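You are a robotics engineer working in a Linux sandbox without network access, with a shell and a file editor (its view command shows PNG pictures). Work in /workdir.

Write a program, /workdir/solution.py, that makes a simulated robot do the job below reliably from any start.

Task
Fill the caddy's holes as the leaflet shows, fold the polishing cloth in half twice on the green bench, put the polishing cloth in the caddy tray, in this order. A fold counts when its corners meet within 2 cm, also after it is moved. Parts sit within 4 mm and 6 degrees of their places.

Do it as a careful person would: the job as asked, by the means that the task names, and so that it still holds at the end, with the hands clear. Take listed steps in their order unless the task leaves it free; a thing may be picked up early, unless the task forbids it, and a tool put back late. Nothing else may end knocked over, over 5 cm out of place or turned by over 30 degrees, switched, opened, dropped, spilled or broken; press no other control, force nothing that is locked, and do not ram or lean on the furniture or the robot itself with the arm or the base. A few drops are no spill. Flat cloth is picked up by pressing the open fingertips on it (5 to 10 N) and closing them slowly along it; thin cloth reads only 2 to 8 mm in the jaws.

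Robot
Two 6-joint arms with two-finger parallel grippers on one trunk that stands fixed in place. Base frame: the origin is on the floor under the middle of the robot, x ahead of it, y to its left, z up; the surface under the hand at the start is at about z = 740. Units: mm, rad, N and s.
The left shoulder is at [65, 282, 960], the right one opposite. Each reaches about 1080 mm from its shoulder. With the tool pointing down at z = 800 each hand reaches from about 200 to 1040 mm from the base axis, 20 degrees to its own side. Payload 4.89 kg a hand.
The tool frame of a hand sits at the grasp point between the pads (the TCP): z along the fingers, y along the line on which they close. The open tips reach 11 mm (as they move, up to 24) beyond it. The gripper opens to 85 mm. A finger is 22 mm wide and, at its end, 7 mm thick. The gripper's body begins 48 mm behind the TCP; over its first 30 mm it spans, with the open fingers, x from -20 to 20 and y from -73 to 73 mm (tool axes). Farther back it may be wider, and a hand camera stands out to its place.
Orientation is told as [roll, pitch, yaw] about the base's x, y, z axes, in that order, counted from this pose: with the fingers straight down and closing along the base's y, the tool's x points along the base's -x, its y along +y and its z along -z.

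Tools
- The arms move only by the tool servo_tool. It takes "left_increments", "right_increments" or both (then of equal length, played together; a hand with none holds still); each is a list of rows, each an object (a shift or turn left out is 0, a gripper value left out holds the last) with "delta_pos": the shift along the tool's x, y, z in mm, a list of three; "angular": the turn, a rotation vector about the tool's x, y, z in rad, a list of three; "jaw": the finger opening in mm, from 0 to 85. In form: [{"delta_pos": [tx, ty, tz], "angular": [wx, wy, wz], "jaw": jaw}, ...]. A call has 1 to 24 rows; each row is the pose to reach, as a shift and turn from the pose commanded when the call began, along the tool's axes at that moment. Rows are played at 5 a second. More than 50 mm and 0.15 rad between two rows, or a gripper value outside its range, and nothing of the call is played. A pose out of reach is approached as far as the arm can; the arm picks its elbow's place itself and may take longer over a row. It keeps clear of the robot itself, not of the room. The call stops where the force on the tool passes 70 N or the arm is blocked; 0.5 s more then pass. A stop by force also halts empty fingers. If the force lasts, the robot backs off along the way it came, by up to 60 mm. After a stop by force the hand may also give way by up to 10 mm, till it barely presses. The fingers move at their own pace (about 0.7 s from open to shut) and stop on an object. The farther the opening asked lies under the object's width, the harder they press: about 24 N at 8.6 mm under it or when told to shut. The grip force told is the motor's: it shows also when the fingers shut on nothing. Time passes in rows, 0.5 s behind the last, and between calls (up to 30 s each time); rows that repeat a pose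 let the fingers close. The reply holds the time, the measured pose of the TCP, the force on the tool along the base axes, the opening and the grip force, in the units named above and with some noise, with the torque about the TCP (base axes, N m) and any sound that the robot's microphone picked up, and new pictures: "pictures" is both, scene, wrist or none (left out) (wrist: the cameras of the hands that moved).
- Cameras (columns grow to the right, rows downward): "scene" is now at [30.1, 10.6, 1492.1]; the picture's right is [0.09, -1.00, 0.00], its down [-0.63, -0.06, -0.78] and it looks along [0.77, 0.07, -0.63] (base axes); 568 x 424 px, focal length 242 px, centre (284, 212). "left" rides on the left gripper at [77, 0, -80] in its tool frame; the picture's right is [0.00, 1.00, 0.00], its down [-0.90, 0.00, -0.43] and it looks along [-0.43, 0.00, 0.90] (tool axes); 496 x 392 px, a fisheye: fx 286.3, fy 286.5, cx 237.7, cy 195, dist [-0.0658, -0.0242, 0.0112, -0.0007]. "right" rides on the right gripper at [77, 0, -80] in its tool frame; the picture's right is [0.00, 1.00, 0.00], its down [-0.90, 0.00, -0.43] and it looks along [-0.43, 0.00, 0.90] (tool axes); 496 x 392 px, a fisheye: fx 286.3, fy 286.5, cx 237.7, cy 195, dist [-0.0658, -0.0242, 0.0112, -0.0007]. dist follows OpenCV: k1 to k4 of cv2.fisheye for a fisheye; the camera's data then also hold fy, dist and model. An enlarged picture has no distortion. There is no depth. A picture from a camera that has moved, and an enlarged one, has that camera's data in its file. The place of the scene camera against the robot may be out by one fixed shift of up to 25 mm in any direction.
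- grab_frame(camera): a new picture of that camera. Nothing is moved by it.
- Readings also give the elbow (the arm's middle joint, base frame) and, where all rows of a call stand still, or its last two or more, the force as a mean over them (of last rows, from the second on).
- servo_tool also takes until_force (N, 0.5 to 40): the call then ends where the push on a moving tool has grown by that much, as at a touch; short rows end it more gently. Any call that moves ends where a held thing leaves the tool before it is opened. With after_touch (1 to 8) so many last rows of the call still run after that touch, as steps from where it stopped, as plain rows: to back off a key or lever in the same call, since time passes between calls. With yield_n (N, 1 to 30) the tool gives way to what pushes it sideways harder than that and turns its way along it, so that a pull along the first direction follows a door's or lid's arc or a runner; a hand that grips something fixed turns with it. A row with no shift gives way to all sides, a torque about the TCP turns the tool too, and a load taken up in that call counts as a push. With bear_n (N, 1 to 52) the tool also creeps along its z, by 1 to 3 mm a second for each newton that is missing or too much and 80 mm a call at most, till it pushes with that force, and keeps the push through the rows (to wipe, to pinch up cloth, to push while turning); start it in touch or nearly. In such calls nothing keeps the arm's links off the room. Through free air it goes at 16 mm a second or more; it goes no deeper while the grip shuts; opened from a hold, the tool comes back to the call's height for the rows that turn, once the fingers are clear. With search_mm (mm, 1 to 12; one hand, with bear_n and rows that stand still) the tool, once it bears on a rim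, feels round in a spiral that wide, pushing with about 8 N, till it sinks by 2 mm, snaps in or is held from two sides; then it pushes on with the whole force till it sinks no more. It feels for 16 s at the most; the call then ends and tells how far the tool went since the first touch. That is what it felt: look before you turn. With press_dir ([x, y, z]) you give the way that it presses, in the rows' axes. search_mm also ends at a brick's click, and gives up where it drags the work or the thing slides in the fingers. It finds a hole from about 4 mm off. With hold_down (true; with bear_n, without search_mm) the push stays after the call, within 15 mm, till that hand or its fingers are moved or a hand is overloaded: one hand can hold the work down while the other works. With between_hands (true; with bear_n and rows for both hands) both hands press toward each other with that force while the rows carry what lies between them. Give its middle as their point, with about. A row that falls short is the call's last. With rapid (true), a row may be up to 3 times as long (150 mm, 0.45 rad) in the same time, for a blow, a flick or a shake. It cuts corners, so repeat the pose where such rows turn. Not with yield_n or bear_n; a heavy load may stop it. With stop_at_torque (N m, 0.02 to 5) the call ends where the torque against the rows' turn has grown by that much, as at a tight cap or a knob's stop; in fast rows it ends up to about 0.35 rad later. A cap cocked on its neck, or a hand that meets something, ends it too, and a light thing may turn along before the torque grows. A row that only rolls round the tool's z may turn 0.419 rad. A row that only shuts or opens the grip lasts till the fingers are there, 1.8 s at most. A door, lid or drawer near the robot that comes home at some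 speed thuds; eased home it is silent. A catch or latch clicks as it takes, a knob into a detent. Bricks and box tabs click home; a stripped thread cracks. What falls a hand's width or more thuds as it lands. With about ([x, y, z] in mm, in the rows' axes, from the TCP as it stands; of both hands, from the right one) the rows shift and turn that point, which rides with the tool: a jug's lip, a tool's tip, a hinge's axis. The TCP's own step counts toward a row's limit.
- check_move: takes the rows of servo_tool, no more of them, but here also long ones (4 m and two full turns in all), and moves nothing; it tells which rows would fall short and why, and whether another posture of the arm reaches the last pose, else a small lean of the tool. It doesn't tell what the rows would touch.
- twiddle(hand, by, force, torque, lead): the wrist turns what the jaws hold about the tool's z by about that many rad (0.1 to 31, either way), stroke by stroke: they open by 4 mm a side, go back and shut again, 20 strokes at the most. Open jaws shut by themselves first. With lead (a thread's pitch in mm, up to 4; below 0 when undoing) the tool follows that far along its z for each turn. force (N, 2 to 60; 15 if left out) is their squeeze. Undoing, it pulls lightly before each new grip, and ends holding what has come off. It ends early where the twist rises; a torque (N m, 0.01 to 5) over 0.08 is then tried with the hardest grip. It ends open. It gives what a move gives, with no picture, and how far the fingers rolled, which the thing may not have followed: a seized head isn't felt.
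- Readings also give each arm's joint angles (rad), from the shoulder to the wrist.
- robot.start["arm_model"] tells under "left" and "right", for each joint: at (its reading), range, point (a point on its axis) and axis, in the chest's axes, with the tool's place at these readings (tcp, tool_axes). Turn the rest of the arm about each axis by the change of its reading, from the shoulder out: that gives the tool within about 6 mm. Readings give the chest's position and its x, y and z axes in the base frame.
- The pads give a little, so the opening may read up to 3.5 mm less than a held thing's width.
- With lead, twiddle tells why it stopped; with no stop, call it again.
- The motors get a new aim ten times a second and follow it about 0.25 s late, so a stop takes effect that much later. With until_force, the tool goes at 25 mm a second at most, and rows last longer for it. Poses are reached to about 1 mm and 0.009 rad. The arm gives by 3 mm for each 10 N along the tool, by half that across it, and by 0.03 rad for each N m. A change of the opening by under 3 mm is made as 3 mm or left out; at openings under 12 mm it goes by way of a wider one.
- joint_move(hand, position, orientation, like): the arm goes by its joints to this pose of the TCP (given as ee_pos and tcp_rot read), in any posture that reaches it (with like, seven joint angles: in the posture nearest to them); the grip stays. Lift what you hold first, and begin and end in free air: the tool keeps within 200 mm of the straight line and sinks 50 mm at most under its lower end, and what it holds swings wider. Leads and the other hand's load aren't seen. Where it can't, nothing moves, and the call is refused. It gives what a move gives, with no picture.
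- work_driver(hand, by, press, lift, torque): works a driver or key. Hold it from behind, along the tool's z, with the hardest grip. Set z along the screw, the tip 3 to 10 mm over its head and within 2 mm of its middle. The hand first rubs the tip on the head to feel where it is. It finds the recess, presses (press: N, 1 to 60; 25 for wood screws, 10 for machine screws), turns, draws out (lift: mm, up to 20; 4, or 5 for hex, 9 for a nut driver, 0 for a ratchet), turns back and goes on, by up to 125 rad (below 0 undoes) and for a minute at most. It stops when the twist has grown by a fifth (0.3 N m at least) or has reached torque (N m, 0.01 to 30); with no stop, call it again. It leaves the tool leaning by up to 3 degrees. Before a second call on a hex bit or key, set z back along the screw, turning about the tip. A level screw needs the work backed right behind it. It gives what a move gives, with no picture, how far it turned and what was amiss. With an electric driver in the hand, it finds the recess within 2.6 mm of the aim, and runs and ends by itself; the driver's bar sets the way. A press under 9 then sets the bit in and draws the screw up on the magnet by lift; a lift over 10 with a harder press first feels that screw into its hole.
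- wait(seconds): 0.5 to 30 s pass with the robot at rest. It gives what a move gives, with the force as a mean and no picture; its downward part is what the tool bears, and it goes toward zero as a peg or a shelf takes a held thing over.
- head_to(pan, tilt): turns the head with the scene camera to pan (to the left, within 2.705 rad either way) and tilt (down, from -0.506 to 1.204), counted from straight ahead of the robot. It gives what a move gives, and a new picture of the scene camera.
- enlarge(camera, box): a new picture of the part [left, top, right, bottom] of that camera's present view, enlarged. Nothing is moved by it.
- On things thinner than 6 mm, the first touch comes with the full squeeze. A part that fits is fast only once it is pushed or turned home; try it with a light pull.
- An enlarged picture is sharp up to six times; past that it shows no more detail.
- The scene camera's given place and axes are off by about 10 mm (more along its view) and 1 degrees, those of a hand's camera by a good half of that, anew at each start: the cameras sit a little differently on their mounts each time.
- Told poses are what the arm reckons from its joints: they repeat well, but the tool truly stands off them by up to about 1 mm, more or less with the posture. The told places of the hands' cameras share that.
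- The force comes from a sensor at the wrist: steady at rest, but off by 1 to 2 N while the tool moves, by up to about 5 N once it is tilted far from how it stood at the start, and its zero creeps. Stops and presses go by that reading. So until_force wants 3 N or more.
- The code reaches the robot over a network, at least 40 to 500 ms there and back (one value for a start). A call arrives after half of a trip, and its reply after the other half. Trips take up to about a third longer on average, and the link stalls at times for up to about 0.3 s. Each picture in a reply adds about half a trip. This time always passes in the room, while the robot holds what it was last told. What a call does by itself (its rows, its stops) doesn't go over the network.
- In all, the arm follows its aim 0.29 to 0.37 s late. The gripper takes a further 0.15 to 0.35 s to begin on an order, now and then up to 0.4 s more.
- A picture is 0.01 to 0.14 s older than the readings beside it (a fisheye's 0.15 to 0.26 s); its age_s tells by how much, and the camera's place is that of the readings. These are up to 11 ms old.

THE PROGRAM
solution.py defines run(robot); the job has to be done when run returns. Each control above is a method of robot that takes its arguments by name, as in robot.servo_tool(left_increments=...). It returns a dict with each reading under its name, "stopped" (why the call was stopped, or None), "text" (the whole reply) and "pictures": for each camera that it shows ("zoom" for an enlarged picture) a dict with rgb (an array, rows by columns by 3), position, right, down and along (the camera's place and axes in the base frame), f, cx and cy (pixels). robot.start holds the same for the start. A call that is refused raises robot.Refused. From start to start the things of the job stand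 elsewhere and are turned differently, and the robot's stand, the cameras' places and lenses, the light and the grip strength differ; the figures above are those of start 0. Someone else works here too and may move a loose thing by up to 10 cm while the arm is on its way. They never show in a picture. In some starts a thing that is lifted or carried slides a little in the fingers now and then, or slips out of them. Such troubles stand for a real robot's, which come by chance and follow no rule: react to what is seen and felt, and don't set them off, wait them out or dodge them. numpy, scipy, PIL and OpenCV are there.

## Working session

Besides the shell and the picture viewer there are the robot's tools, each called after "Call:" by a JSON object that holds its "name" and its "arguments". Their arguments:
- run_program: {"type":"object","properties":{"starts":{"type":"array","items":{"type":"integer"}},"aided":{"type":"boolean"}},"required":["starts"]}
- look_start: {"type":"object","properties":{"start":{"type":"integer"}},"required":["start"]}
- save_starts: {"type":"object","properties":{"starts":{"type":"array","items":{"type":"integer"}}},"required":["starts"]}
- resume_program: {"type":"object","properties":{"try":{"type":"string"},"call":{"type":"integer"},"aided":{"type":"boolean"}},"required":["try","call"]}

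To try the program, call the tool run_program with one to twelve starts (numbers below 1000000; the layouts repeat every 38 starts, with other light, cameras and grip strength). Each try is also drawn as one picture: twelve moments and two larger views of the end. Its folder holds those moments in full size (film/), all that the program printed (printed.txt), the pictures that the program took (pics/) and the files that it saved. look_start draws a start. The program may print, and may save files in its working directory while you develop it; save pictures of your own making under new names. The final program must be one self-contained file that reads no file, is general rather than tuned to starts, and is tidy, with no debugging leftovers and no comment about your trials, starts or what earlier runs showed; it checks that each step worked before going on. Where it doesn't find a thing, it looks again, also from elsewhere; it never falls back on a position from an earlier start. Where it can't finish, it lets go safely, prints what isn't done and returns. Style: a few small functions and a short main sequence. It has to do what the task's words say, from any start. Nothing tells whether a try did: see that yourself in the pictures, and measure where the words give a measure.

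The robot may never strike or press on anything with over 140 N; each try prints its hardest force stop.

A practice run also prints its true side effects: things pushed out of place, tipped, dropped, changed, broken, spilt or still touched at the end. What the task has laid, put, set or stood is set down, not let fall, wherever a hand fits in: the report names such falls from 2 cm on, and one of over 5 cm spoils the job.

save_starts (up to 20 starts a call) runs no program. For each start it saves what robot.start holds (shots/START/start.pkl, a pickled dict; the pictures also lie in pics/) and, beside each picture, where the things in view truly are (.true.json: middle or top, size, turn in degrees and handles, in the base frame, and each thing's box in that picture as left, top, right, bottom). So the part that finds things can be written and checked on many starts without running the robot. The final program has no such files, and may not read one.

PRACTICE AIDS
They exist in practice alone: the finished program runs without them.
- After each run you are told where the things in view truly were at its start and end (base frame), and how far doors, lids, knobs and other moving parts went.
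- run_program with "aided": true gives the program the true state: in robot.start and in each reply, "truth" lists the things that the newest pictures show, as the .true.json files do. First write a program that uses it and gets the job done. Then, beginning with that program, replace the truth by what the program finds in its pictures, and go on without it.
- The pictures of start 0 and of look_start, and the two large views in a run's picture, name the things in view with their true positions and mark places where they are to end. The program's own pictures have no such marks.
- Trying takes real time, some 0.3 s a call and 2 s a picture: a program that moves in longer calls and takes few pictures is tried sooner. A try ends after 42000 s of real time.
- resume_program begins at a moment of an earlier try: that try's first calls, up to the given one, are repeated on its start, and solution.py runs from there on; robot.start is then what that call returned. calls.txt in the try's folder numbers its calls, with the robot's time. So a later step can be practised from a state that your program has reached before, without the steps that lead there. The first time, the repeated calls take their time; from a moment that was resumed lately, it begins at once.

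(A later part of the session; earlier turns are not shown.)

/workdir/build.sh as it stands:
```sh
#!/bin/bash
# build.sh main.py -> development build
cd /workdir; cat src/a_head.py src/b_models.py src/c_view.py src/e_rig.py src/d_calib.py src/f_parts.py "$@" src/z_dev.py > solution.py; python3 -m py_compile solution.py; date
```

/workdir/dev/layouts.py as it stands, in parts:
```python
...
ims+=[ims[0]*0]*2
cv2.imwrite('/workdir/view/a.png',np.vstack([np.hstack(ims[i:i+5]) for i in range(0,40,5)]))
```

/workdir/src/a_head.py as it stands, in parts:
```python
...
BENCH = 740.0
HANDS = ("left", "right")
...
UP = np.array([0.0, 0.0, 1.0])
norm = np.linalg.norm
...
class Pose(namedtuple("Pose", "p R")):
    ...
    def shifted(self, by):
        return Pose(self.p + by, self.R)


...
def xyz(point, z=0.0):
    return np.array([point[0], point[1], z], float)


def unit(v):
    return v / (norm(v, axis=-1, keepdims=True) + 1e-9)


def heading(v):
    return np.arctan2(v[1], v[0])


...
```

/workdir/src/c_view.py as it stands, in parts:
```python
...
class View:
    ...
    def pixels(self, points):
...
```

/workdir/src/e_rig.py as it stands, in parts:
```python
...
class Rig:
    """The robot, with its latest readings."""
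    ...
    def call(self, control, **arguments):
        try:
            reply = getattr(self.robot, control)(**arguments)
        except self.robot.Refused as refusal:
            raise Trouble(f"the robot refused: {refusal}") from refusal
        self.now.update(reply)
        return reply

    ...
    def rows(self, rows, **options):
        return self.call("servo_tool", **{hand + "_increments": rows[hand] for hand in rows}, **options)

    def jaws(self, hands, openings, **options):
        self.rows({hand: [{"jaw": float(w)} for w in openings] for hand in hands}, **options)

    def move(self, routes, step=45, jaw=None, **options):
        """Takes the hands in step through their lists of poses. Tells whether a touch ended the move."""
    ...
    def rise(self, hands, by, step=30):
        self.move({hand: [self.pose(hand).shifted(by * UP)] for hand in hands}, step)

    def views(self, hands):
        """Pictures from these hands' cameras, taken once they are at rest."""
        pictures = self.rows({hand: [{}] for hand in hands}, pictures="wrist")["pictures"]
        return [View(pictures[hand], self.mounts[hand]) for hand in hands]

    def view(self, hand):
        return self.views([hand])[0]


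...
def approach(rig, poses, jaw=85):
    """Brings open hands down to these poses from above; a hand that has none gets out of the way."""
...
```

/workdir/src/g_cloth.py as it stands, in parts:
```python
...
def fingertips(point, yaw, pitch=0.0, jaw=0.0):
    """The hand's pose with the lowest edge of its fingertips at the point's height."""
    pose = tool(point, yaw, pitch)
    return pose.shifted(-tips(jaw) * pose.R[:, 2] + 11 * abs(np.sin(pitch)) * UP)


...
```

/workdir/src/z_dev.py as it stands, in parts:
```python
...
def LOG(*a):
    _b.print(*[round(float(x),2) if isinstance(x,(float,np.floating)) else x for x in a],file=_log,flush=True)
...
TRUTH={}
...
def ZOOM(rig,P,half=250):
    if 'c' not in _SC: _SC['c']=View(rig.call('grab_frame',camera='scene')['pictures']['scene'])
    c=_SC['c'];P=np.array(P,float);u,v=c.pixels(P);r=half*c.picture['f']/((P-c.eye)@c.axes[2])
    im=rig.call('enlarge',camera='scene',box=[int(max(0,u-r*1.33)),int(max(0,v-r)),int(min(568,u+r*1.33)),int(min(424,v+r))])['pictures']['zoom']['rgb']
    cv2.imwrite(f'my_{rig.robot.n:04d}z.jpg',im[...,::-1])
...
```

Call:
{"name": "run_program", "arguments": {"starts": [0,2,3,4,5,9,10,12,15,23,27,31], "aided": true}}

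```text
start 0: the program ran to its end; ended at 616 s after 255 calls; force stops 0; side effects: none; picture: runs/029_start0/film.png
truly, at the start (base frame, mm): polishing caddy middle [767.0, -276.0, 754.0], turned -172.0 degrees; shellac bottle middle [718.0, -39.0, 798.0], turned -84.0 degrees; oil dropper middle [851.0, 420.0, 791.0], turned -8.0 degrees; beeswax jar middle [902.0, 326.0, 767.0], turned -168.0 degrees; cork block middle [847.0, 226.0, 762.0], turned -57.0 degrees; polishing cloth middle [637.0, 325.0, 760.0], its own corners [[568.0, 421.0, 741.0], [669.0, 353.0, 741.0], [614.0, 224.0, 741.0], [697.0, 249.0, 746.0]], 18% lying open; green bench top [878.0, 80.0, 740.0], turned -90.0 degrees; caddy tray top [761.0, -238.0, 746.0], turned -172.0 degrees
truly, at the end (base frame, mm): polishing caddy middle [766.0, -276.0, 754.0], turned -172.0 degrees; shellac bottle middle [860.0, -373.0, 804.0], turned -106.0 degrees; oil dropper middle [811.0, -380.0, 797.0], turned 15.0 degrees; beeswax jar middle [757.0, -388.0, 773.0], turned 148.0 degrees; cork block middle [699.0, -396.0, 768.0], turned -172.0 degrees; polishing cloth middle [855.0, 99.0, 752.0], its own corners [[855.0, -49.0, 746.0], [873.0, 146.0, 769.0], [772.0, 228.0, 747.0], [893.0, 204.0, 741.0]], 32% lying open; green bench top [878.0, 80.0, 740.0], turned -90.0 degrees; caddy tray top [761.0, -238.0, 746.0], turned -172.0 degrees; leaflet middle [1034.0, 7.0, 873.0], turned -96.0 degrees
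CRASH y", line 1048, in run
    try: _run(spy)
         ~~~~^^^^^
  File "solution.py", line 1010, in run
    spread(rig, site)
    ~~~~~~^^^^^^^^^^^
  File "solution.py", line 1002, in spread
    raise Trouble("the cloth does not come to lie flat")
<run_path>.Trouble: the cloth does not come to lie flat

real 1415

start 2: the program ran to its end; ended at 509 s after 200 calls; force stops 0; side effects: none; picture: runs/029_start2/film.png
truly, at the start (base frame, mm): polishing caddy middle [760.0, -164.0, 754.0], turned -46.0 degrees; shellac bottle middle [839.0, 551.0, 798.0], turned -118.0 degrees; oil dropper middle [864.0, 89.0, 791.0], turned -152.0 degrees; beeswax jar middle [898.0, 196.0, 767.0], turned -154.0 degrees; cork block middle [792.0, 146.0, 762.0], turned 151.0 degrees; polishing cloth middle [640.0, 328.0, 761.0], its own corners [[613.0, 417.0, 741.0], [692.0, 344.0, 742.0], [605.0, 221.0, 741.0], [631.0, 257.0, 765.0]], 17% lying open; green bench top [878.0, 80.0, 740.0], turned -90.0 degrees; caddy tray top [732.0, -191.0, 746.0], turned -46.0 degrees
truly, at the end (base frame, mm): polishing caddy middle [760.0, -164.0, 754.0], turned -46.0 degrees; shellac bottle middle [782.0, -31.0, 804.0], turned -150.0 degrees; oil dropper middle [815.0, -66.0, 797.0], turned -167.0 degrees; beeswax jar middle [853.0, -105.0, 773.0], turned -151.0 degrees; cork block middle [895.0, -148.0, 768.0], turned 134.0 degrees; polishing cloth middle [786.0, 212.0, 745.0], its own corners [[642.0, 343.0, 741.0], [877.0, 346.0, 753.0], [865.0, 89.0, 757.0], [672.0, 90.0, 741.0]], 73% lying open; green bench top [878.0, 80.0, 740.0], turned -90.0 degrees; caddy tray top [732.0, -191.0, 746.0], turned -46.0 degrees; leaflet middle [1080.0, 103.0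, 873.0], turned -87.0 degrees
CRASH y", line 1048, in run
    try: _run(spy)
         ~~~~^^^^^
  File "solution.py", line 1010, in run
    spread(rig, site)
    ~~~~~~^^^^^^^^^^^
  File "solution.py", line 1002, in spread
    raise Trouble("the cloth does not come to lie flat")
<run_path>.Trouble: the cloth does not come to lie flat

real 1221

start 3: the program ran to its end; ended at 528 s after 198 calls; force stops 0; side effects: none; picture: runs/029_start3/film.png
truly, at the start (base frame, mm): polishing caddy middle [728.0, -328.0, 754.0], turned -149.0 degrees; shellac bottle middle [854.0, 124.0, 798.0], turned 82.0 degrees; oil dropper middle [798.0, -10.0, 791.0], turned -31.0 degrees; beeswax jar middle [727.0, -91.0, 767.0], turned 75.0 degrees; cork block middle [832.0, 266.0, 762.0], turned 55.0 degrees; polishing cloth middle [646.0, 165.0, 756.0], its own corners [[605.0, 254.0, 741.0], [695.0, 188.0, 741.0], [619.0, 59.0, 741.0], [621.0, 78.0, 747.0]], 20% lying open; green bench top [878.0, -20.0, 740.0], turned -90.0 degrees; caddy tray top [709.0, -294.0, 746.0], turned -149.0 degrees
truly, at the end (base frame, mm): polishing caddy middle [729.0, -328.0, 754.0], turned -150.0 degrees; shellac bottle middle [852.0, -382.0, 804.0], turned 38.0 degrees; oil dropper middle [810.0, -406.0, 797.0], turned -30.0 degrees; beeswax jar middle [763.0, -434.0, 773.0], turned 15.0 degrees; cork block middle [710.0, -218.0, 779.0], turned 47.0 degrees; polishing cloth middle [845.0, 39.0, 752.0], its own corners [[853.0, -79.0, 741.0], [711.0, -5.0, 742.0], [906.0, 163.0, 741.0], [780.0, 94.0, 744.0]], 36% lying open; green bench top [878.0, -20.0, 740.0], turned -90.0 degrees; caddy tray top [709.0, -294.0, 746.0], turned -150.0 degrees; leaflet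 middle [1051.0, 44.0, 873.0], turned -84.0 degrees
CRASH y", line 1048, in run
    try: _run(spy)
         ~~~~^^^^^
  File "solution.py", line 1010, in run
    spread(rig, site)
    ~~~~~~^^^^^^^^^^^
  File "solution.py", line 1002, in spread
    raise Trouble("the cloth does not come to lie flat")
<run_path>.Trouble: the cloth does not come to lie flat

real 1464

start 4: the program ran to its end; ended at 541 s after 220 calls; force stops 0; side effects: none; picture: runs/029_start4/film.png
truly, at the start (base frame, mm): polishing caddy middle [757.0, -415.0, 754.0], turned 34.0 degrees; shellac bottle middle [810.0, -44.0, 798.0], turned 24.0 degrees; oil dropper middle [928.0, -30.0, 791.0], turned 136.0 degrees; beeswax jar middle [866.0, 222.0, 767.0], turned -143.0 degrees; cork block middle [815.0, 43.0, 762.0], turned -20.0 degrees; polishing cloth middle [634.0, 184.0, 758.0], its own corners [[593.0, 288.0, 741.0], [673.0, 198.0, 740.0], [579.0, 105.0, 741.0], [643.0, 103.0, 771.0]], 19% lying open; green bench top [878.0, -20.0, 740.0], turned -90.0 degrees; caddy tray top [779.0, -448.0, 746.0], turned 34.0 degrees
truly, at the end (base frame, mm): polishing caddy middle [757.0, -415.0, 754.0], turned 34.0 degrees; shellac bottle middle [631.0, -368.0, 804.0], turned -2.0 degrees; oil dropper middle [671.0, -342.0, 797.0], turned -85.0 degrees; beeswax jar middle [717.0, -311.0, 773.0], turned 160.0 degrees; cork block middle [767.0, -278.0, 768.0], turned 34.0 degrees; polishing cloth middle [873.0, 25.0, 750.0], its own corners [[869.0, 202.0, 753.0], [815.0, 39.0, 741.0], [872.0, -93.0, 760.0], [865.0, -25.0, 741.0]], 36% lying open; green bench top [878.0, -20.0, 740.0], turned -90.0 degrees; caddy tray top [779.0, -448.0, 746.0], turned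 34.0 degrees; leaflet middle [1089.0, -29.0, 873.0], turned -88.0 degrees
CRASH y", line 1048, in run
    try: _run(spy)
         ~~~~^^^^^
  File "solution.py", line 1010, in run
    spread(rig, site)
    ~~~~~~^^^^^^^^^^^
  File "solution.py", line 1002, in spread
    raise Trouble("the cloth does not come to lie flat")
<run_path>.Trouble: the cloth does not come to lie flat

real 1554

start 5: the program ran to its end; ended at 534 s after 212 calls; force stops 0; side effects: none; picture: runs/029_start5/film.png
truly, at the start (base frame, mm): polishing caddy middle [782.0, -483.0, 754.0], turned -61.0 degrees; shellac bottle middle [905.0, -194.0, 798.0], turned -20.0 degrees; oil dropper middle [737.0, -242.0, 791.0], turned -24.0 degrees; beeswax jar middle [755.0, -114.0, 767.0], turned -158.0 degrees; cork block middle [738.0, 207.0, 762.0], turned 136.0 degrees; polishing cloth middle [664.0, 19.0, 754.0], its own corners [[636.0, 133.0, 741.0], [706.0, 52.0, 741.0], [642.0, -95.0, 741.0], [620.0, -77.0, 741.0]], 29% lying open; green bench top [878.0, -120.0, 740.0], turned -90.0 degrees; caddy tray top [748.0, -502.0, 746.0], turned -61.0 degrees
truly, at the end (base frame, mm): polishing caddy middle [783.0, -483.0, 754.0], turned -61.0 degrees; shellac bottle middle [840.0, -361.0, 804.0], turned -21.0 degrees; oil dropper middle [862.0, -404.0, 797.0], turned -70.0 degrees; beeswax jar middle [888.0, -452.0, 773.0], turned 171.0 degrees; cork block middle [918.0, -503.0, 768.0], turned 118.0 degrees; polishing cloth middle [799.0, 30.0, 744.0], its own corners [[851.0, 175.0, 761.0], [687.0, 156.0, 741.0], [686.0, -132.0, 741.0], [891.0, -80.0, 747.0]], 78% lying open; green bench top [878.0, -120.0, 740.0], turned -90.0 degrees; caddy tray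 top [748.0, -502.0, 746.0], turned -61.0 degrees; leaflet middle [1103.0, -132.0, 873.0], turned -84.0 degrees
CRASH y", line 1048, in run
    try: _run(spy)
         ~~~~^^^^^
  File "solution.py", line 1010, in run
    spread(rig, site)
    ~~~~~~^^^^^^^^^^^
  File "solution.py", line 1002, in spread
    raise Trouble("the cloth does not come to lie flat")
<run_path>.Trouble: the cloth does not come to lie flat

real 1303

start 9: the program ran to its end; ended at 546 s after 207 calls; force stops 0; side effects: none; picture: runs/029_start9/film.png
truly, at the start (base frame, mm): polishing caddy middle [835.0, -493.0, 754.0], turned 74.0 degrees; shellac bottle middle [897.0, -123.0, 798.0], turned -85.0 degrees; oil dropper middle [799.0, -267.0, 791.0], turned -96.0 degrees; beeswax jar middle [861.0, 126.0, 767.0], turned 18.0 degrees; cork block middle [970.0, -8.0, 762.0], turned 44.0 degrees; polishing cloth middle [662.0, 30.0, 757.0], its own corners [[623.0, 131.0, 741.0], [706.0, 81.0, 742.0], [625.0, -75.0, 741.0], [620.0, -77.0, 741.0]], 28% lying open; caddy tray top [872.0, -504.0, 746.0], turned 74.0 degrees
truly, at the end (base frame, mm): polishing caddy middle [834.0, -491.0, 754.0], turned 74.0 degrees; shellac bottle middle [709.0, -536.0, 804.0], turned -116.0 degrees; oil dropper middle [721.0, -491.0, 797.0], turned 172.0 degrees; beeswax jar middle [736.0, -436.0, 773.0], turned -73.0 degrees; cork block middle [753.0, -381.0, 768.0], turned 74.0 degrees; polishing cloth middle [699.0, 148.0, 749.0], its own corners [[711.0, 67.0, 743.0], [709.0, 328.0, 741.0], [703.0, 164.0, 745.0], [711.0, -30.0, 743.0]], 50% lying open; green bench top [928.0, -120.0, 740.0], turned -90.0 degrees; caddy tray top [871.0, -502.0, 746.0], turned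 74.0 degrees
CRASH y", line 1048, in run
    try: _run(spy)
         ~~~~^^^^^
  File "solution.py", line 1010, in run
    spread(rig, site)
    ~~~~~~^^^^^^^^^^^
  File "solution.py", line 1002, in spread
    raise Trouble("the cloth does not come to lie flat")
<run_path>.Trouble: the cloth does not come to lie flat

real 1253

start 10: the program ran to its end; ended at 441 s after 166 calls; force stops 0; side effects: none; picture: runs/029_start10/film.png
truly, at the start (base frame, mm): polishing caddy middle [743.0, -98.0, 754.0], turned 136.0 degrees; shellac bottle middle [869.0, 162.0, 798.0], turned -70.0 degrees; oil dropper middle [849.0, 419.0, 791.0], turned 77.0 degrees; beeswax jar middle [802.0, 243.0, 767.0], turned -69.0 degrees; cork block middle [954.0, 270.0, 762.0], turned -70.0 degrees; polishing cloth middle [639.0, 262.0, 756.0], its own corners [[622.0, 374.0, 741.0], [683.0, 271.0, 741.0], [604.0, 145.0, 741.0], [646.0, 177.0, 767.0]], 22% lying open; green bench top [878.0, 30.0, 740.0], turned -90.0 degrees; caddy tray top [770.0, -70.0, 746.0], turned 136.0 degrees
truly, at the end (base frame, mm): polishing caddy middle [743.0, -98.0, 754.0], turned 136.0 degrees; shellac bottle middle [724.0, -232.0, 804.0], turned -101.0 degrees; oil dropper middle [689.0, -198.0, 797.0], turned 33.0 degrees; beeswax jar middle [650.0, -160.0, 773.0], turned -97.0 degrees; cork block middle [608.0, -117.0, 768.0], turned -44.0 degrees; polishing cloth middle [780.0, 308.0, 745.0], its own corners [[774.0, 106.0, 744.0], [657.0, 294.0, 742.0], [813.0, 515.0, 741.0], [672.0, 319.0, 741.0]], 37% lying open; green bench top [878.0, 30.0, 740.0], turned -90.0 degrees; caddy tray top [770.0, -70.0, 746.0], turned 136.0 degrees; leaflet middle [1096.0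, -30.0, 873.0], turned -84.0 degrees
CRASH y", line 1048, in run
    try: _run(spy)
         ~~~~^^^^^
  File "solution.py", line 1010, in run
    spread(rig, site)
    ~~~~~~^^^^^^^^^^^
  File "solution.py", line 1002, in spread
    raise Trouble("the cloth does not come to lie flat")
<run_path>.Trouble: the cloth does not come to lie flat

real 993

start 12: the program ran to its end; ended at 493 s after 163 calls; force stops 0; side effects: none; picture: runs/029_start12/film.png
truly, at the start (base frame, mm): polishing caddy middle [785.0, -68.0, 754.0], turned 95.0 degrees; shellac bottle middle [989.0, 117.0, 798.0], turned 68.0 degrees; oil dropper middle [878.0, 110.0, 791.0], turned 128.0 degrees; beeswax jar middle [865.0, 245.0, 767.0], turned 105.0 degrees; cork block middle [863.0, 433.0, 762.0], turned 144.0 degrees; polishing cloth middle [726.0, 307.0, 762.0], its own corners [[700.0, 401.0, 741.0], [776.0, 313.0, 741.0], [674.0, 205.0, 741.0], [718.0, 225.0, 774.0]], 19% lying open; green bench top [928.0, 80.0, 740.0], turned -90.0 degrees; caddy tray top [824.0, -65.0, 746.0], turned 95.0 degrees
truly, at the end (base frame, mm): polishing caddy middle [786.0, -68.0, 754.0], turned 95.0 degrees; shellac bottle middle [685.0, -156.0, 804.0], turned 42.0 degrees; oil dropper middle [681.0, -107.0, 797.0], turned 72.0 degrees; beeswax jar middle [675.0, -53.0, 773.0], turned 64.0 degrees; cork block middle [672.0, 5.0, 768.0], turned 95.0 degrees; polishing cloth middle [686.0, 369.0, 751.0], its own corners [[743.0, 372.0, 741.0], [708.0, 542.0, 741.0], [701.0, 361.0, 752.0], [678.0, 212.0, 741.0]], 41% lying open; green bench top [928.0, 80.0, 740.0], turned -90.0 degrees; caddy tray top [825.0, -65.0, 746.0], turned 95.0 degrees
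CRASH y", line 1048, in run
    try: _run(spy)
         ~~~~^^^^^
  File "solution.py", line 1010, in run
    spread(rig, site)
    ~~~~~~^^^^^^^^^^^
  File "solution.py", line 1002, in spread
    raise Trouble("the cloth does not come to lie flat")
<run_path>.Trouble: the cloth does not come to lie flat

real 1114

start 15: the program ran to its end; ended at 557 s after 216 calls; force stops 0; side effects: none; picture: runs/029_start15/film.png
truly, at the start (base frame, mm): polishing caddy middle [807.0, -352.0, 754.0], turned 70.0 degrees; shellac bottle middle [911.0, 206.0, 798.0], turned -69.0 degrees; oil dropper middle [751.0, -8.0, 791.0], turned -144.0 degrees; beeswax jar middle [822.0, 262.0, 767.0], turned 44.0 degrees; cork block middle [835.0, 400.0, 762.0], turned -22.0 degrees; polishing cloth middle [645.0, 188.0, 758.0], its own corners [[625.0, 279.0, 741.0], [702.0, 223.0, 742.0], [613.0, 92.0, 741.0], [574.0, 132.0, 709.0]], 23% lying open; green bench top [928.0, -70.0, 740.0], turned -90.0 degrees; caddy tray top [843.0, -365.0, 746.0], turned 70.0 degrees
truly, at the end (base frame, mm): polishing caddy middle [805.0, -351.0, 754.0], turned 71.0 degrees; shellac bottle middle [677.0, -389.0, 804.0], turned -118.0 degrees; oil dropper middle [692.0, -345.0, 797.0], turned -103.0 degrees; beeswax jar middle [711.0, -291.0, 773.0], turned -20.0 degrees; cork block middle [730.0, -236.0, 768.0], turned 70.0 degrees; polishing cloth middle [705.0, 177.0, 753.0], its own corners [[675.0, 199.0, 741.0], [685.0, 345.0, 741.0], [684.0, 198.0, 748.0], [774.0, 27.0, 746.0]], 45% lying open; green bench top [928.0, -70.0, 740.0], turned -90.0 degrees; caddy tray top [842.0, -364.0, 746.0], turned 71.0 degrees
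CRASH y", line 1048, in run
    try: _run(spy)
         ~~~~^^^^^
  File "solution.py", line 1010, in run
    spread(rig, site)
    ~~~~~~^^^^^^^^^^^
  File "solution.py", line 1002, in spread
    raise Trouble("the cloth does not come to lie flat")
<run_path>.Trouble: the cloth does not come to lie flat

real 1161

start 23: the program ran to its end; ended at 665 s after 237 calls; force stops 0; side effects: none; picture: runs/029_start23/film.png
truly, at the start (base frame, mm): polishing caddy middle [785.0, -386.0, 754.0], turned -113.0 degrees; shellac bottle middle [858.0, 20.0, 798.0], turned 138.0 degrees; oil dropper middle [832.0, -102.0, 791.0], turned -19.0 degrees; beeswax jar middle [1032.0, 139.0, 767.0], turned 105.0 degrees; cork block middle [727.0, 320.0, 762.0], turned 137.0 degrees; polishing cloth middle [680.0, 138.0, 758.0], its own corners [[667.0, 246.0, 741.0], [732.0, 155.0, 741.0], [618.0, 39.0, 741.0], [677.0, 58.0, 768.0]], 21% lying open; green bench top [878.0, -120.0, 740.0], turned -90.0 degrees; caddy tray top [749.0, -371.0, 746.0], turned -113.0 degrees
truly, at the end (base frame, mm): polishing caddy middle [785.0, -386.0, 754.0], turned -113.0 degrees; shellac bottle middle [915.0, -356.0, 804.0], turned 116.0 degrees; oil dropper middle [896.0, -399.0, 797.0], turned 18.0 degrees; beeswax jar middle [875.0, -450.0, 773.0], turned 97.0 degrees; cork block middle [852.0, -504.0, 768.0], turned 67.0 degrees; polishing cloth middle [833.0, 57.0, 749.0], its own corners [[718.0, 139.0, 741.0], [856.0, 160.0, 752.0], [890.0, -75.0, 754.0], [761.0, -30.0, 741.0]], 42% lying open; green bench top [878.0, -120.0, 740.0], turned -90.0 degrees; caddy tray top [749.0, -371.0, 746.0], turned -113.0 degrees; leaflet middle [1109.0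, -164.0, 873.0], turned -86.0 degrees
CRASH y", line 1048, in run
    try: _run(spy)
         ~~~~^^^^^
  File "solution.py", line 1010, in run
    spread(rig, site)
    ~~~~~~^^^^^^^^^^^
  File "solution.py", line 1002, in spread
    raise Trouble("the cloth does not come to lie flat")
<run_path>.Trouble: the cloth does not come to lie flat

real 1788

start 27: the program ran to its end; ended at 576 s after 212 calls; force stops 0; side effects: none; picture: runs/029_start27/film.png
truly, at the start (base frame, mm): polishing caddy middle [785.0, -327.0, 754.0], turned 10.0 degrees; shellac bottle middle [728.0, 64.0, 798.0], turned 169.0 degrees; oil dropper middle [668.0, -40.0, 791.0], turned -109.0 degrees; beeswax jar middle [869.0, 187.0, 767.0], turned -126.0 degrees; cork block middle [750.0, 271.0, 762.0], turned 16.0 degrees; polishing cloth middle [639.0, 134.0, 759.0], its own corners [[593.0, 234.0, 741.0], [691.0, 150.0, 742.0], [609.0, 23.0, 741.0], [601.0, 55.0, 741.0]], 19% lying open; green bench top [878.0, -20.0, 740.0], turned -90.0 degrees; caddy tray top [792.0, -365.0, 746.0], turned 10.0 degrees
truly, at the end (base frame, mm): polishing caddy middle [783.0, -323.0, 754.0], turned 9.0 degrees; shellac bottle middle [689.0, -228.0, 804.0], turned 148.0 degrees; oil dropper middle [736.0, -220.0, 797.0], turned -115.0 degrees; beeswax jar middle [791.0, -211.0, 773.0], turned -147.0 degrees; cork block middle [849.0, -203.0, 768.0], turned 9.0 degrees; polishing cloth middle [759.0, 56.0, 744.0], its own corners [[789.0, 258.0, 752.0], [637.0, 46.0, 741.0], [781.0, -130.0, 746.0], [652.0, 48.0, 741.0]], 44% lying open; green bench top [878.0, -20.0, 740.0], turned -90.0 degrees; caddy tray top [789.0, -362.0, 746.0], turned 9.0 degrees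; leaflet middle [1082.0, -43.0, 873.0], turned -100.0 degrees
CRASH y", line 1048, in run
    try: _run(spy)
         ~~~~^^^^^
  File "solution.py", line 1010, in run
    spread(rig, site)
    ~~~~~~^^^^^^^^^^^
  File "solution.py", line 1002, in spread
    raise Trouble("the cloth does not come to lie flat")
<run_path>.Trouble: the cloth does not come to lie flat

real 1491

start 31: the program ran to its end; ended at 312 s after 140 calls; force stops 0; side effects: none; picture: runs/029_start31/film.png
truly, at the start (base frame, mm): polishing caddy middle [864.0, -282.0, 754.0], turned -170.0 degrees; shellac bottle middle [765.0, 25.0, 798.0], turned -101.0 degrees; oil dropper middle [922.0, 148.0, 791.0], turned 137.0 degrees; beeswax jar middle [856.0, 296.0, 767.0], turned 123.0 degrees; cork block middle [960.0, -31.0, 762.0], turned 13.0 degrees; polishing cloth middle [731.0, 244.0, 757.0], its own corners [[710.0, 345.0, 741.0], [780.0, 268.0, 742.0], [702.0, 135.0, 741.0], [694.0, 159.0, 766.0]], 21% lying open; green bench top [978.0, -20.0, 740.0], turned -90.0 degrees; caddy tray top [857.0, -243.0, 746.0], turned -170.0 degrees
truly, at the end (base frame, mm): polishing caddy middle [864.0, -282.0, 754.0], turned -170.0 degrees; shellac bottle middle [961.0, -375.0, 804.0], turned -136.0 degrees; oil dropper middle [913.0, -383.0, 797.0], turned 102.0 degrees; beeswax jar middle [859.0, -392.0, 773.0], turned 73.0 degrees; cork block middle [801.0, -403.0, 768.0], turned 10.0 degrees; polishing cloth middle [967.0, 60.0, 748.0], its own corners [[954.0, 221.0, 741.0], [932.0, 96.0, 741.0], [964.0, -66.0, 741.0], [936.0, -16.0, 741.0]], 40% lying open; green bench top [978.0, -20.0, 740.0], turned -90.0 degrees; caddy tray top [857.0,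 -243.0, 746.0], turned -170.0 degrees
CRASH    ~~~~~~~~~^^^^^^^^^^^^^^^^^^^^^^^^^^^^^^^^^^^^^^^^^^^^^^^^^^^^^^^^^^^^^^^^^^^^^^^^^^^^^^^^
  File "solution.py", line 325, in call
    raise Trouble(f"the robot refused: {refusal}") from refusal
<run_path>.Trouble: the robot refused: give rows for one hand, or as many for the one as for the other

real 567
```

```bash
cd /workdir; cat > dev/my.py <<'F'
# my.py run cols height starts...   : montage of my_*.jpg, one band per start
import sys,glob,cv2,numpy as np,os
run,cols,H=sys.argv[1],int(sys.argv[2]),int(sys.argv[3]);W=H*4//3;rows=[]
for s in sys.argv[4:]:
    s,*f=s.split(':');sl=slice(*[int(x) if x else None for x in f]) if f else slice(None)
    ims=[]
    for f in sorted(glob.glob(f'/workdir/runs/{run}_start{s}/my_*{os.environ.get("K","")}.jpg'))[sl]:
        im=cv2.resize(cv2.imread(f),(W,H),interpolation=cv2.INTER_AREA);cv2.putText(im,s+'#'+f.split('my_')[1][:4].lstrip('0'),(3,14),0,0.5,(255,255,255),1);ims.append(im)
    if os.environ.get('PACK'): rows+=ims;continue
    ims+=[np.zeros((H,W,3),np.uint8)]*(-len(ims)%cols)
    rows+=ims
rows+=[np.zeros((H,W,3),np.uint8)]*(-len(rows)%cols)
cv2.imwrite('/workdir/view/a.png',np.vstack([np.hstack(rows[i:i+cols]) for i in range(0,len(rows),cols)]))
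F
python3 dev/my.py 029 7 200 0 2 5; for s in 0 2 3 4 5 9 10 12 15 23 27 31; do echo == $s; grep -e PRINT -e SITE runs/029_start$s/log.txt | cut -c1-150; done
```

```text
== 0
PRINT Trying again: stopped in row 14 (left hand): the held thing left the tool; the commanded pose is now the measured one
PRINT Trying again: stopped in row 5 (right hand): the held thing left the tool; the commanded pose is now the measured one
SITE 530.0 675.0 -63.34
PRINT Trying again: the fingers have missed the cloth
== 2
PRINT Trying again: the beeswax jar is not where it was
PRINT Trying again: stopped in row 4 (left hand): the held thing left the tool; the commanded pose is now the measured one
SITE 530.0 675.0 89.91
== 3
PRINT Trying again: stopped in row 8 (right hand): the held thing left the tool; the commanded pose is now the measured one
SITE 530.0 575.0 -90
== 4
PRINT Trying again: stopped in row 5 (right hand): the held thing left the tool; the commanded pose is now the measured one
SITE 535.0 575.0 -90
== 5
SITE 530.0 475.0 -90
== 9
PRINT Trying again: stopped in row 5 (right hand): the held thing left the tool; the commanded pose is now the measured one
SITE 585.0 475.0 -90
== 10
SITE 530.0 625.0 135.59
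== 12
SITE 580.0 675.0 103.58
== 15
PRINT Trying again: the cork block is not in the jaws
SITE 580.0 525.0 -90
PRINT Trying again: stopped in row 6 (left hand): the held thing left the tool; the commanded pose is now the measured one
== 23
SITE 530.0 475.0 -90
== 27
SITE 530.0 575.0 -90
== 31
SITE 630.0 575.0 -64.8
PRINT Trying again: no corner of the cloth can be reached
```

View /workdir/view/a.png

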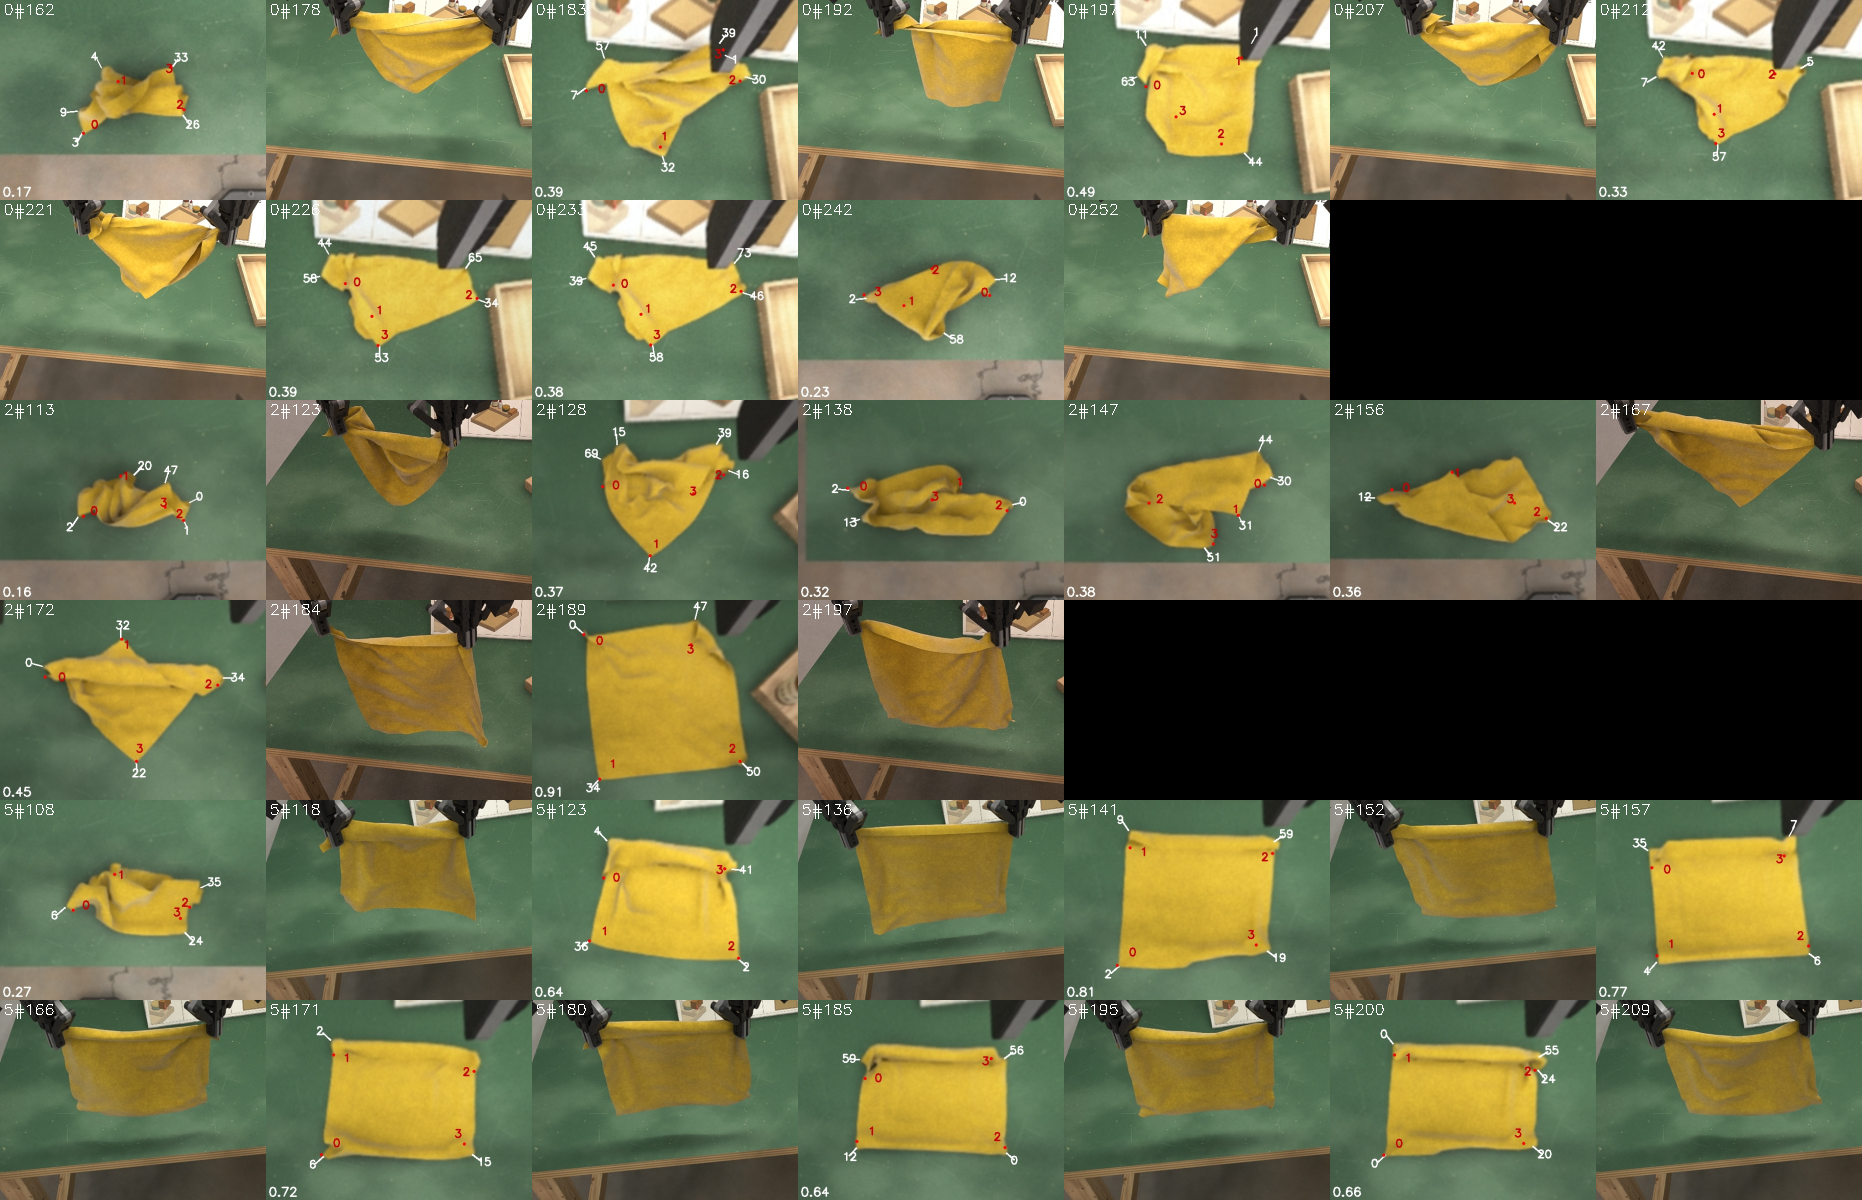

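```bash
cd /workdir; K=s python3 dev/my.py 029 7 165 3 4 9 10 12 15 23 27
```

```text
(no output)
```

View /workdir/view/a.png

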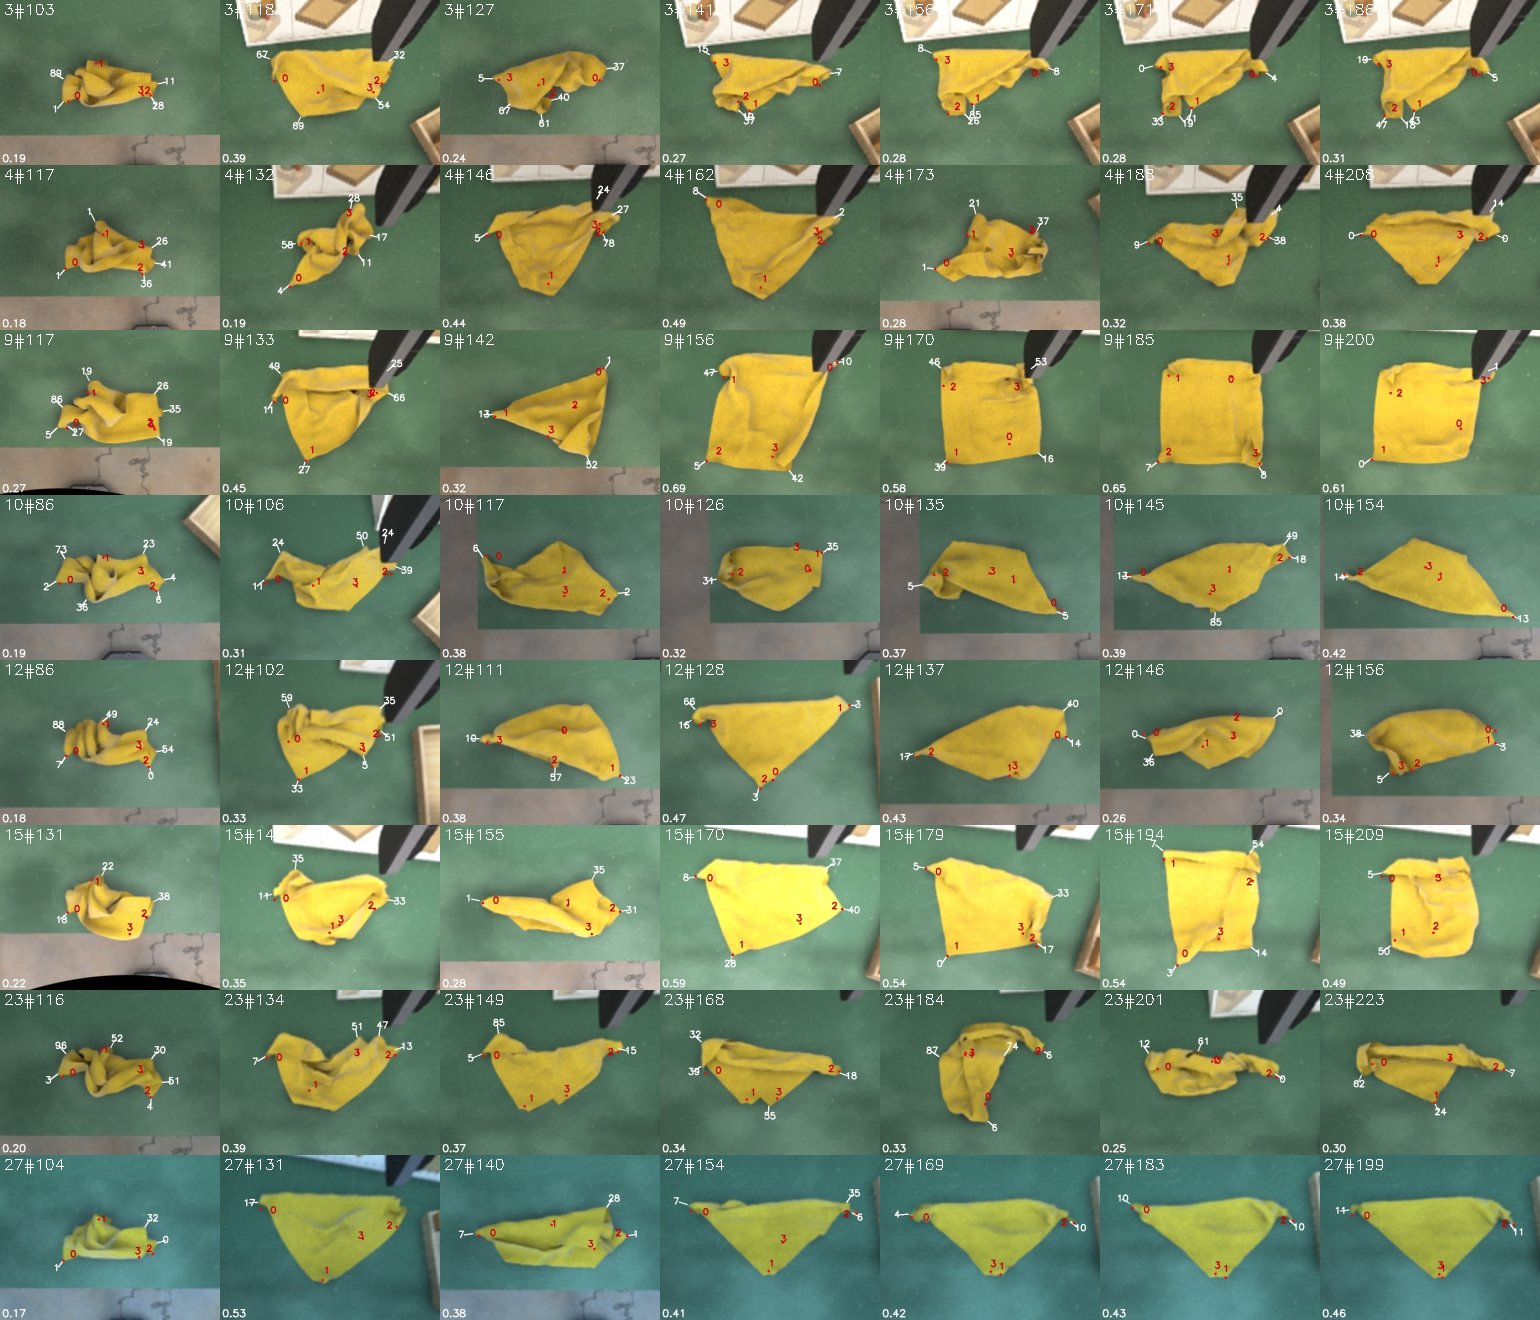

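```bash
cd /workdir; for s in 2 5 9 10 23 27; do echo == $s; grep -e '^pull' -e HOLD runs/029_start$s/log.txt | sed -E 's/HOLD.*, ([0-9]+)\)$/\n H\1/; s/HOLD None/\n none/; s/pull ([0-9]+)\.[0-9]+ (.*)/\1:\2/' | tr '\n' ' ' | sed 's/  H/\n H/g'; echo; done;  K=z PACK=1 python3 dev/my.py 029 5 280 2:0:1 10:0:1 23:0:3 9:1:5 15:1:2
```

```text
== 2

 H188 197:2.32   none   none   none 
 H299 290:0.2 338:2.8 
 H232 244:0.05 249:0.9 
 H258 251:0.9 
== 5

 H208 231:5.55 
 H265 257:0.25 262:0.4 267:0.1 273:0.15 277:0.25 282:0.89 
 H265 256:0.1 262:0.05 266:-0.05 272:0.75 
 H273 264:0.2 269:1.45 
 H257 248:-0.2 253:1.65 
 H266 258:0.15 263:2.6 
 H263 256:0.65 
== 9

 H206 233:1.8   none 
 H244 236:1.75 
 H173 184:2.2 
 H193 198:-1.65 201:0.85 
 H210 221:4.45   none 
== 10

 H220 244:0.45 250:0.45 254:0.3 259:0.4 264:0.55   none   none   none   none   none 
 H345 338:-0.0 344:0.5 
== 23

 H207 245:0.5 249:0.35 254:0.65 
 H268 262:0.4 266:0.4 271:0.6 
 H282 274:-0.1 280:0.05 284:0.45 289:0.35 294:0.2 343:3.15 
 H159 178:0.25 182:1.15 
 H209 243:0.45 249:0.25 253:0.55 
 H275 267:0.2 273:0.05 277:0.3 282:0.45 288:0.2 293:0.4 343:3.9 
 H167 212:3.4 
== 27

 H192 245:-0.1 249:-0.1 255:-0.06 260:-0.11 265:0.15 270:0.1 274:0.39 280:0.2 284:0.35 289:-0.01 294:0.3 319:3.55   none 
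 H317 308:-0.25 344:0.1 
 H340 331:0.35 336:0.3 342:0.45 
 H343 334:-0.25 339:-0.2 344:0.2 
 H334 324:-0.2 345:-0.05 
 H338 331:-0.0 335:0.05 341:0.15 
```

View /workdir/view/a.png

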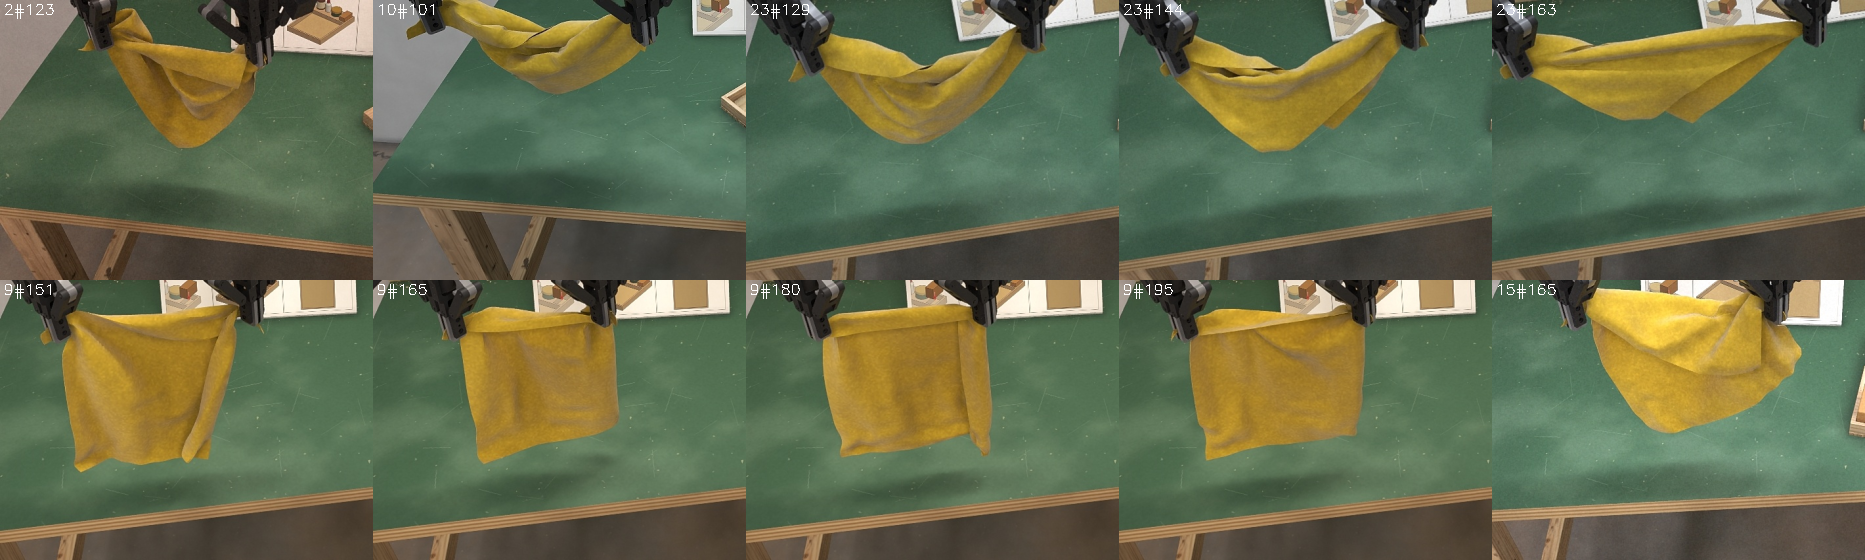

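```bash
cd /workdir; cat > src/x_base.py <<'F'
def own():
    return np.array(TRUTH['polishing cloth']['own_corners'],float)
def inward(C,k):
    return unit((unit(C[(k+1)%4]-C[k])+unit(C[k-1]-C[k]))*(1,1,0))
def hz(rig,h,P,half):
    c=rig.view(h);P=np.array(P,float);u,v=c.pixels(P);r=half*c.picture['f']/norm(P-c.eye)
    im=rig.call('enlarge',camera=h,box=[int(max(0,u-r*1.33)),int(max(0,v-r)),int(min(496,u+r*1.33)),int(min(392,v+r))])['pictures']['zoom']['rgb']
    cv2.imwrite(f'my_{rig.robot.n:04d}h.jpg',im[...,::-1])
def hv(rig,hs=HANDS):
    for h,v in zip(hs,rig.views(hs)): cv2.imwrite(f'my_{rig.robot.n:04d}{h[0]}.jpg',v.rgb[110:380,60:420,::-1])
def tr(f,*a,**k):
    try: return f(*a,**k)
    except Trouble as t: LOG('TROUBLE',t)
def begin(robot):
    rig=Rig(robot);rig.call('wait',seconds=0.5);ZOOM(rig,(750,150,740),250);return rig
F
cat > src/x1.py <<'F'
def run(robot):
    rig=begin(robot)
    for n,inset in enumerate((3,7,11)):
        C=own();LOG('== inset',inset)
        poses={h:fingertips(xyz(C[k]+inset*inward(C,k),BENCH+3),heading(inward(C,k)),0,50) for h,k in zip(HANDS,(1,2))}
        if n==0: approach(rig,{h:p.shifted(40*UP) for h,p in poses.items()},50)
        else: rig.move({h:[p.shifted(20*UP)] for h,p in poses.items()})
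        tr(pinch,rig,poses,50);hv(rig)
        tr(rig.rise,HANDS,45);hv(rig)
        tr(rig.rise,HANDS,-40);rig.jaws(HANDS,[15,30,50]);rig.rise(HANDS,25);hv(rig)
F
cat > zl.sh <<'F'
#!/bin/bash
# latest run: log and my pictures.  zl.sh cols height width [from]
cd /workdir; R=$(ls runs | sort -n | tail -1); echo $R; grep -v -e 'TRUE [^p]' -e 'TRUE polishing caddy' -e enlar -e grab_ -e "'pictures'" runs/$R/log.txt | sed -E 's/      TRUE polishing cloth/   T/; s/servo t=[0-9.]+\/[0-9]+ //; s/([0-9]{2,})\.[0-9]/\1/g; s/, /,/g' | cut -c1-${3:-170} | uniq | grep -v "${X:-^$}"
python3 dev/my.py ${R%%_*} ${1:-6} ${2:-225} ${R##*start}:${4:-1}:; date
F
./build.sh src/g_cloth.py src/x_base.py src/x1.py; grep -n -e '^ *18[89]' -e '^ *190' runs/029_start2/calls.txt | cut -c1-150
```

```text
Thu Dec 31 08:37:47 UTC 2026
188:188 479.1 s servo_tool
189:189 480.0 s servo_tool
190:190 482.9 s servo_tool
```

Call:
{"name": "resume_program", "arguments": {"try": "029_start2", "call": 189, "aided": true}}

```text
start 2: the program ran to its end; ended at 543 s after 34 calls; force stops 0; side effects: none; picture: runs/030_start2/film.png
truly, at the start (base frame, mm): polishing caddy middle [760.0, -164.0, 754.0], turned -46.0 degrees; shellac bottle middle [839.0, 551.0, 798.0], turned -118.0 degrees; oil dropper middle [864.0, 89.0, 791.0], turned -152.0 degrees; beeswax jar middle [898.0, 196.0, 767.0], turned -154.0 degrees; cork block middle [792.0, 146.0, 762.0], turned 151.0 degrees; polishing cloth middle [640.0, 328.0, 761.0], its own corners [[613.0, 417.0, 741.0], [692.0, 344.0, 742.0], [605.0, 221.0, 741.0], [631.0, 257.0, 765.0]], 17% lying open; green bench top [878.0, 80.0, 740.0], turned -90.0 degrees; caddy tray top [732.0, -191.0, 746.0], turned -46.0 degrees
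truly, at the end (base frame, mm): polishing caddy middle [760.0, -164.0, 754.0], turned -46.0 degrees; shellac bottle middle [782.0, -31.0, 804.0], turned -150.0 degrees; oil dropper middle [815.0, -66.0, 797.0], turned -167.0 degrees; beeswax jar middle [853.0, -105.0, 773.0], turned -151.0 degrees; cork block middle [895.0, -148.0, 768.0], turned 134.0 degrees; polishing cloth middle [755.0, 187.0, 743.0], its own corners [[888.0, 347.0, 744.0], [600.0, 305.0, 743.0], [642.0, 38.0, 760.0], [859.0, 127.0, 746.0]], 89% lying open; green bench top [878.0, 80.0, 740.0], turned -90.0 degrees; caddy tray top [732.0, -191.0, 746.0], turned -46.0 degrees; leaflet middle [1080.0, 103.0, 873.0], turned -87.0 degrees
real 157
```

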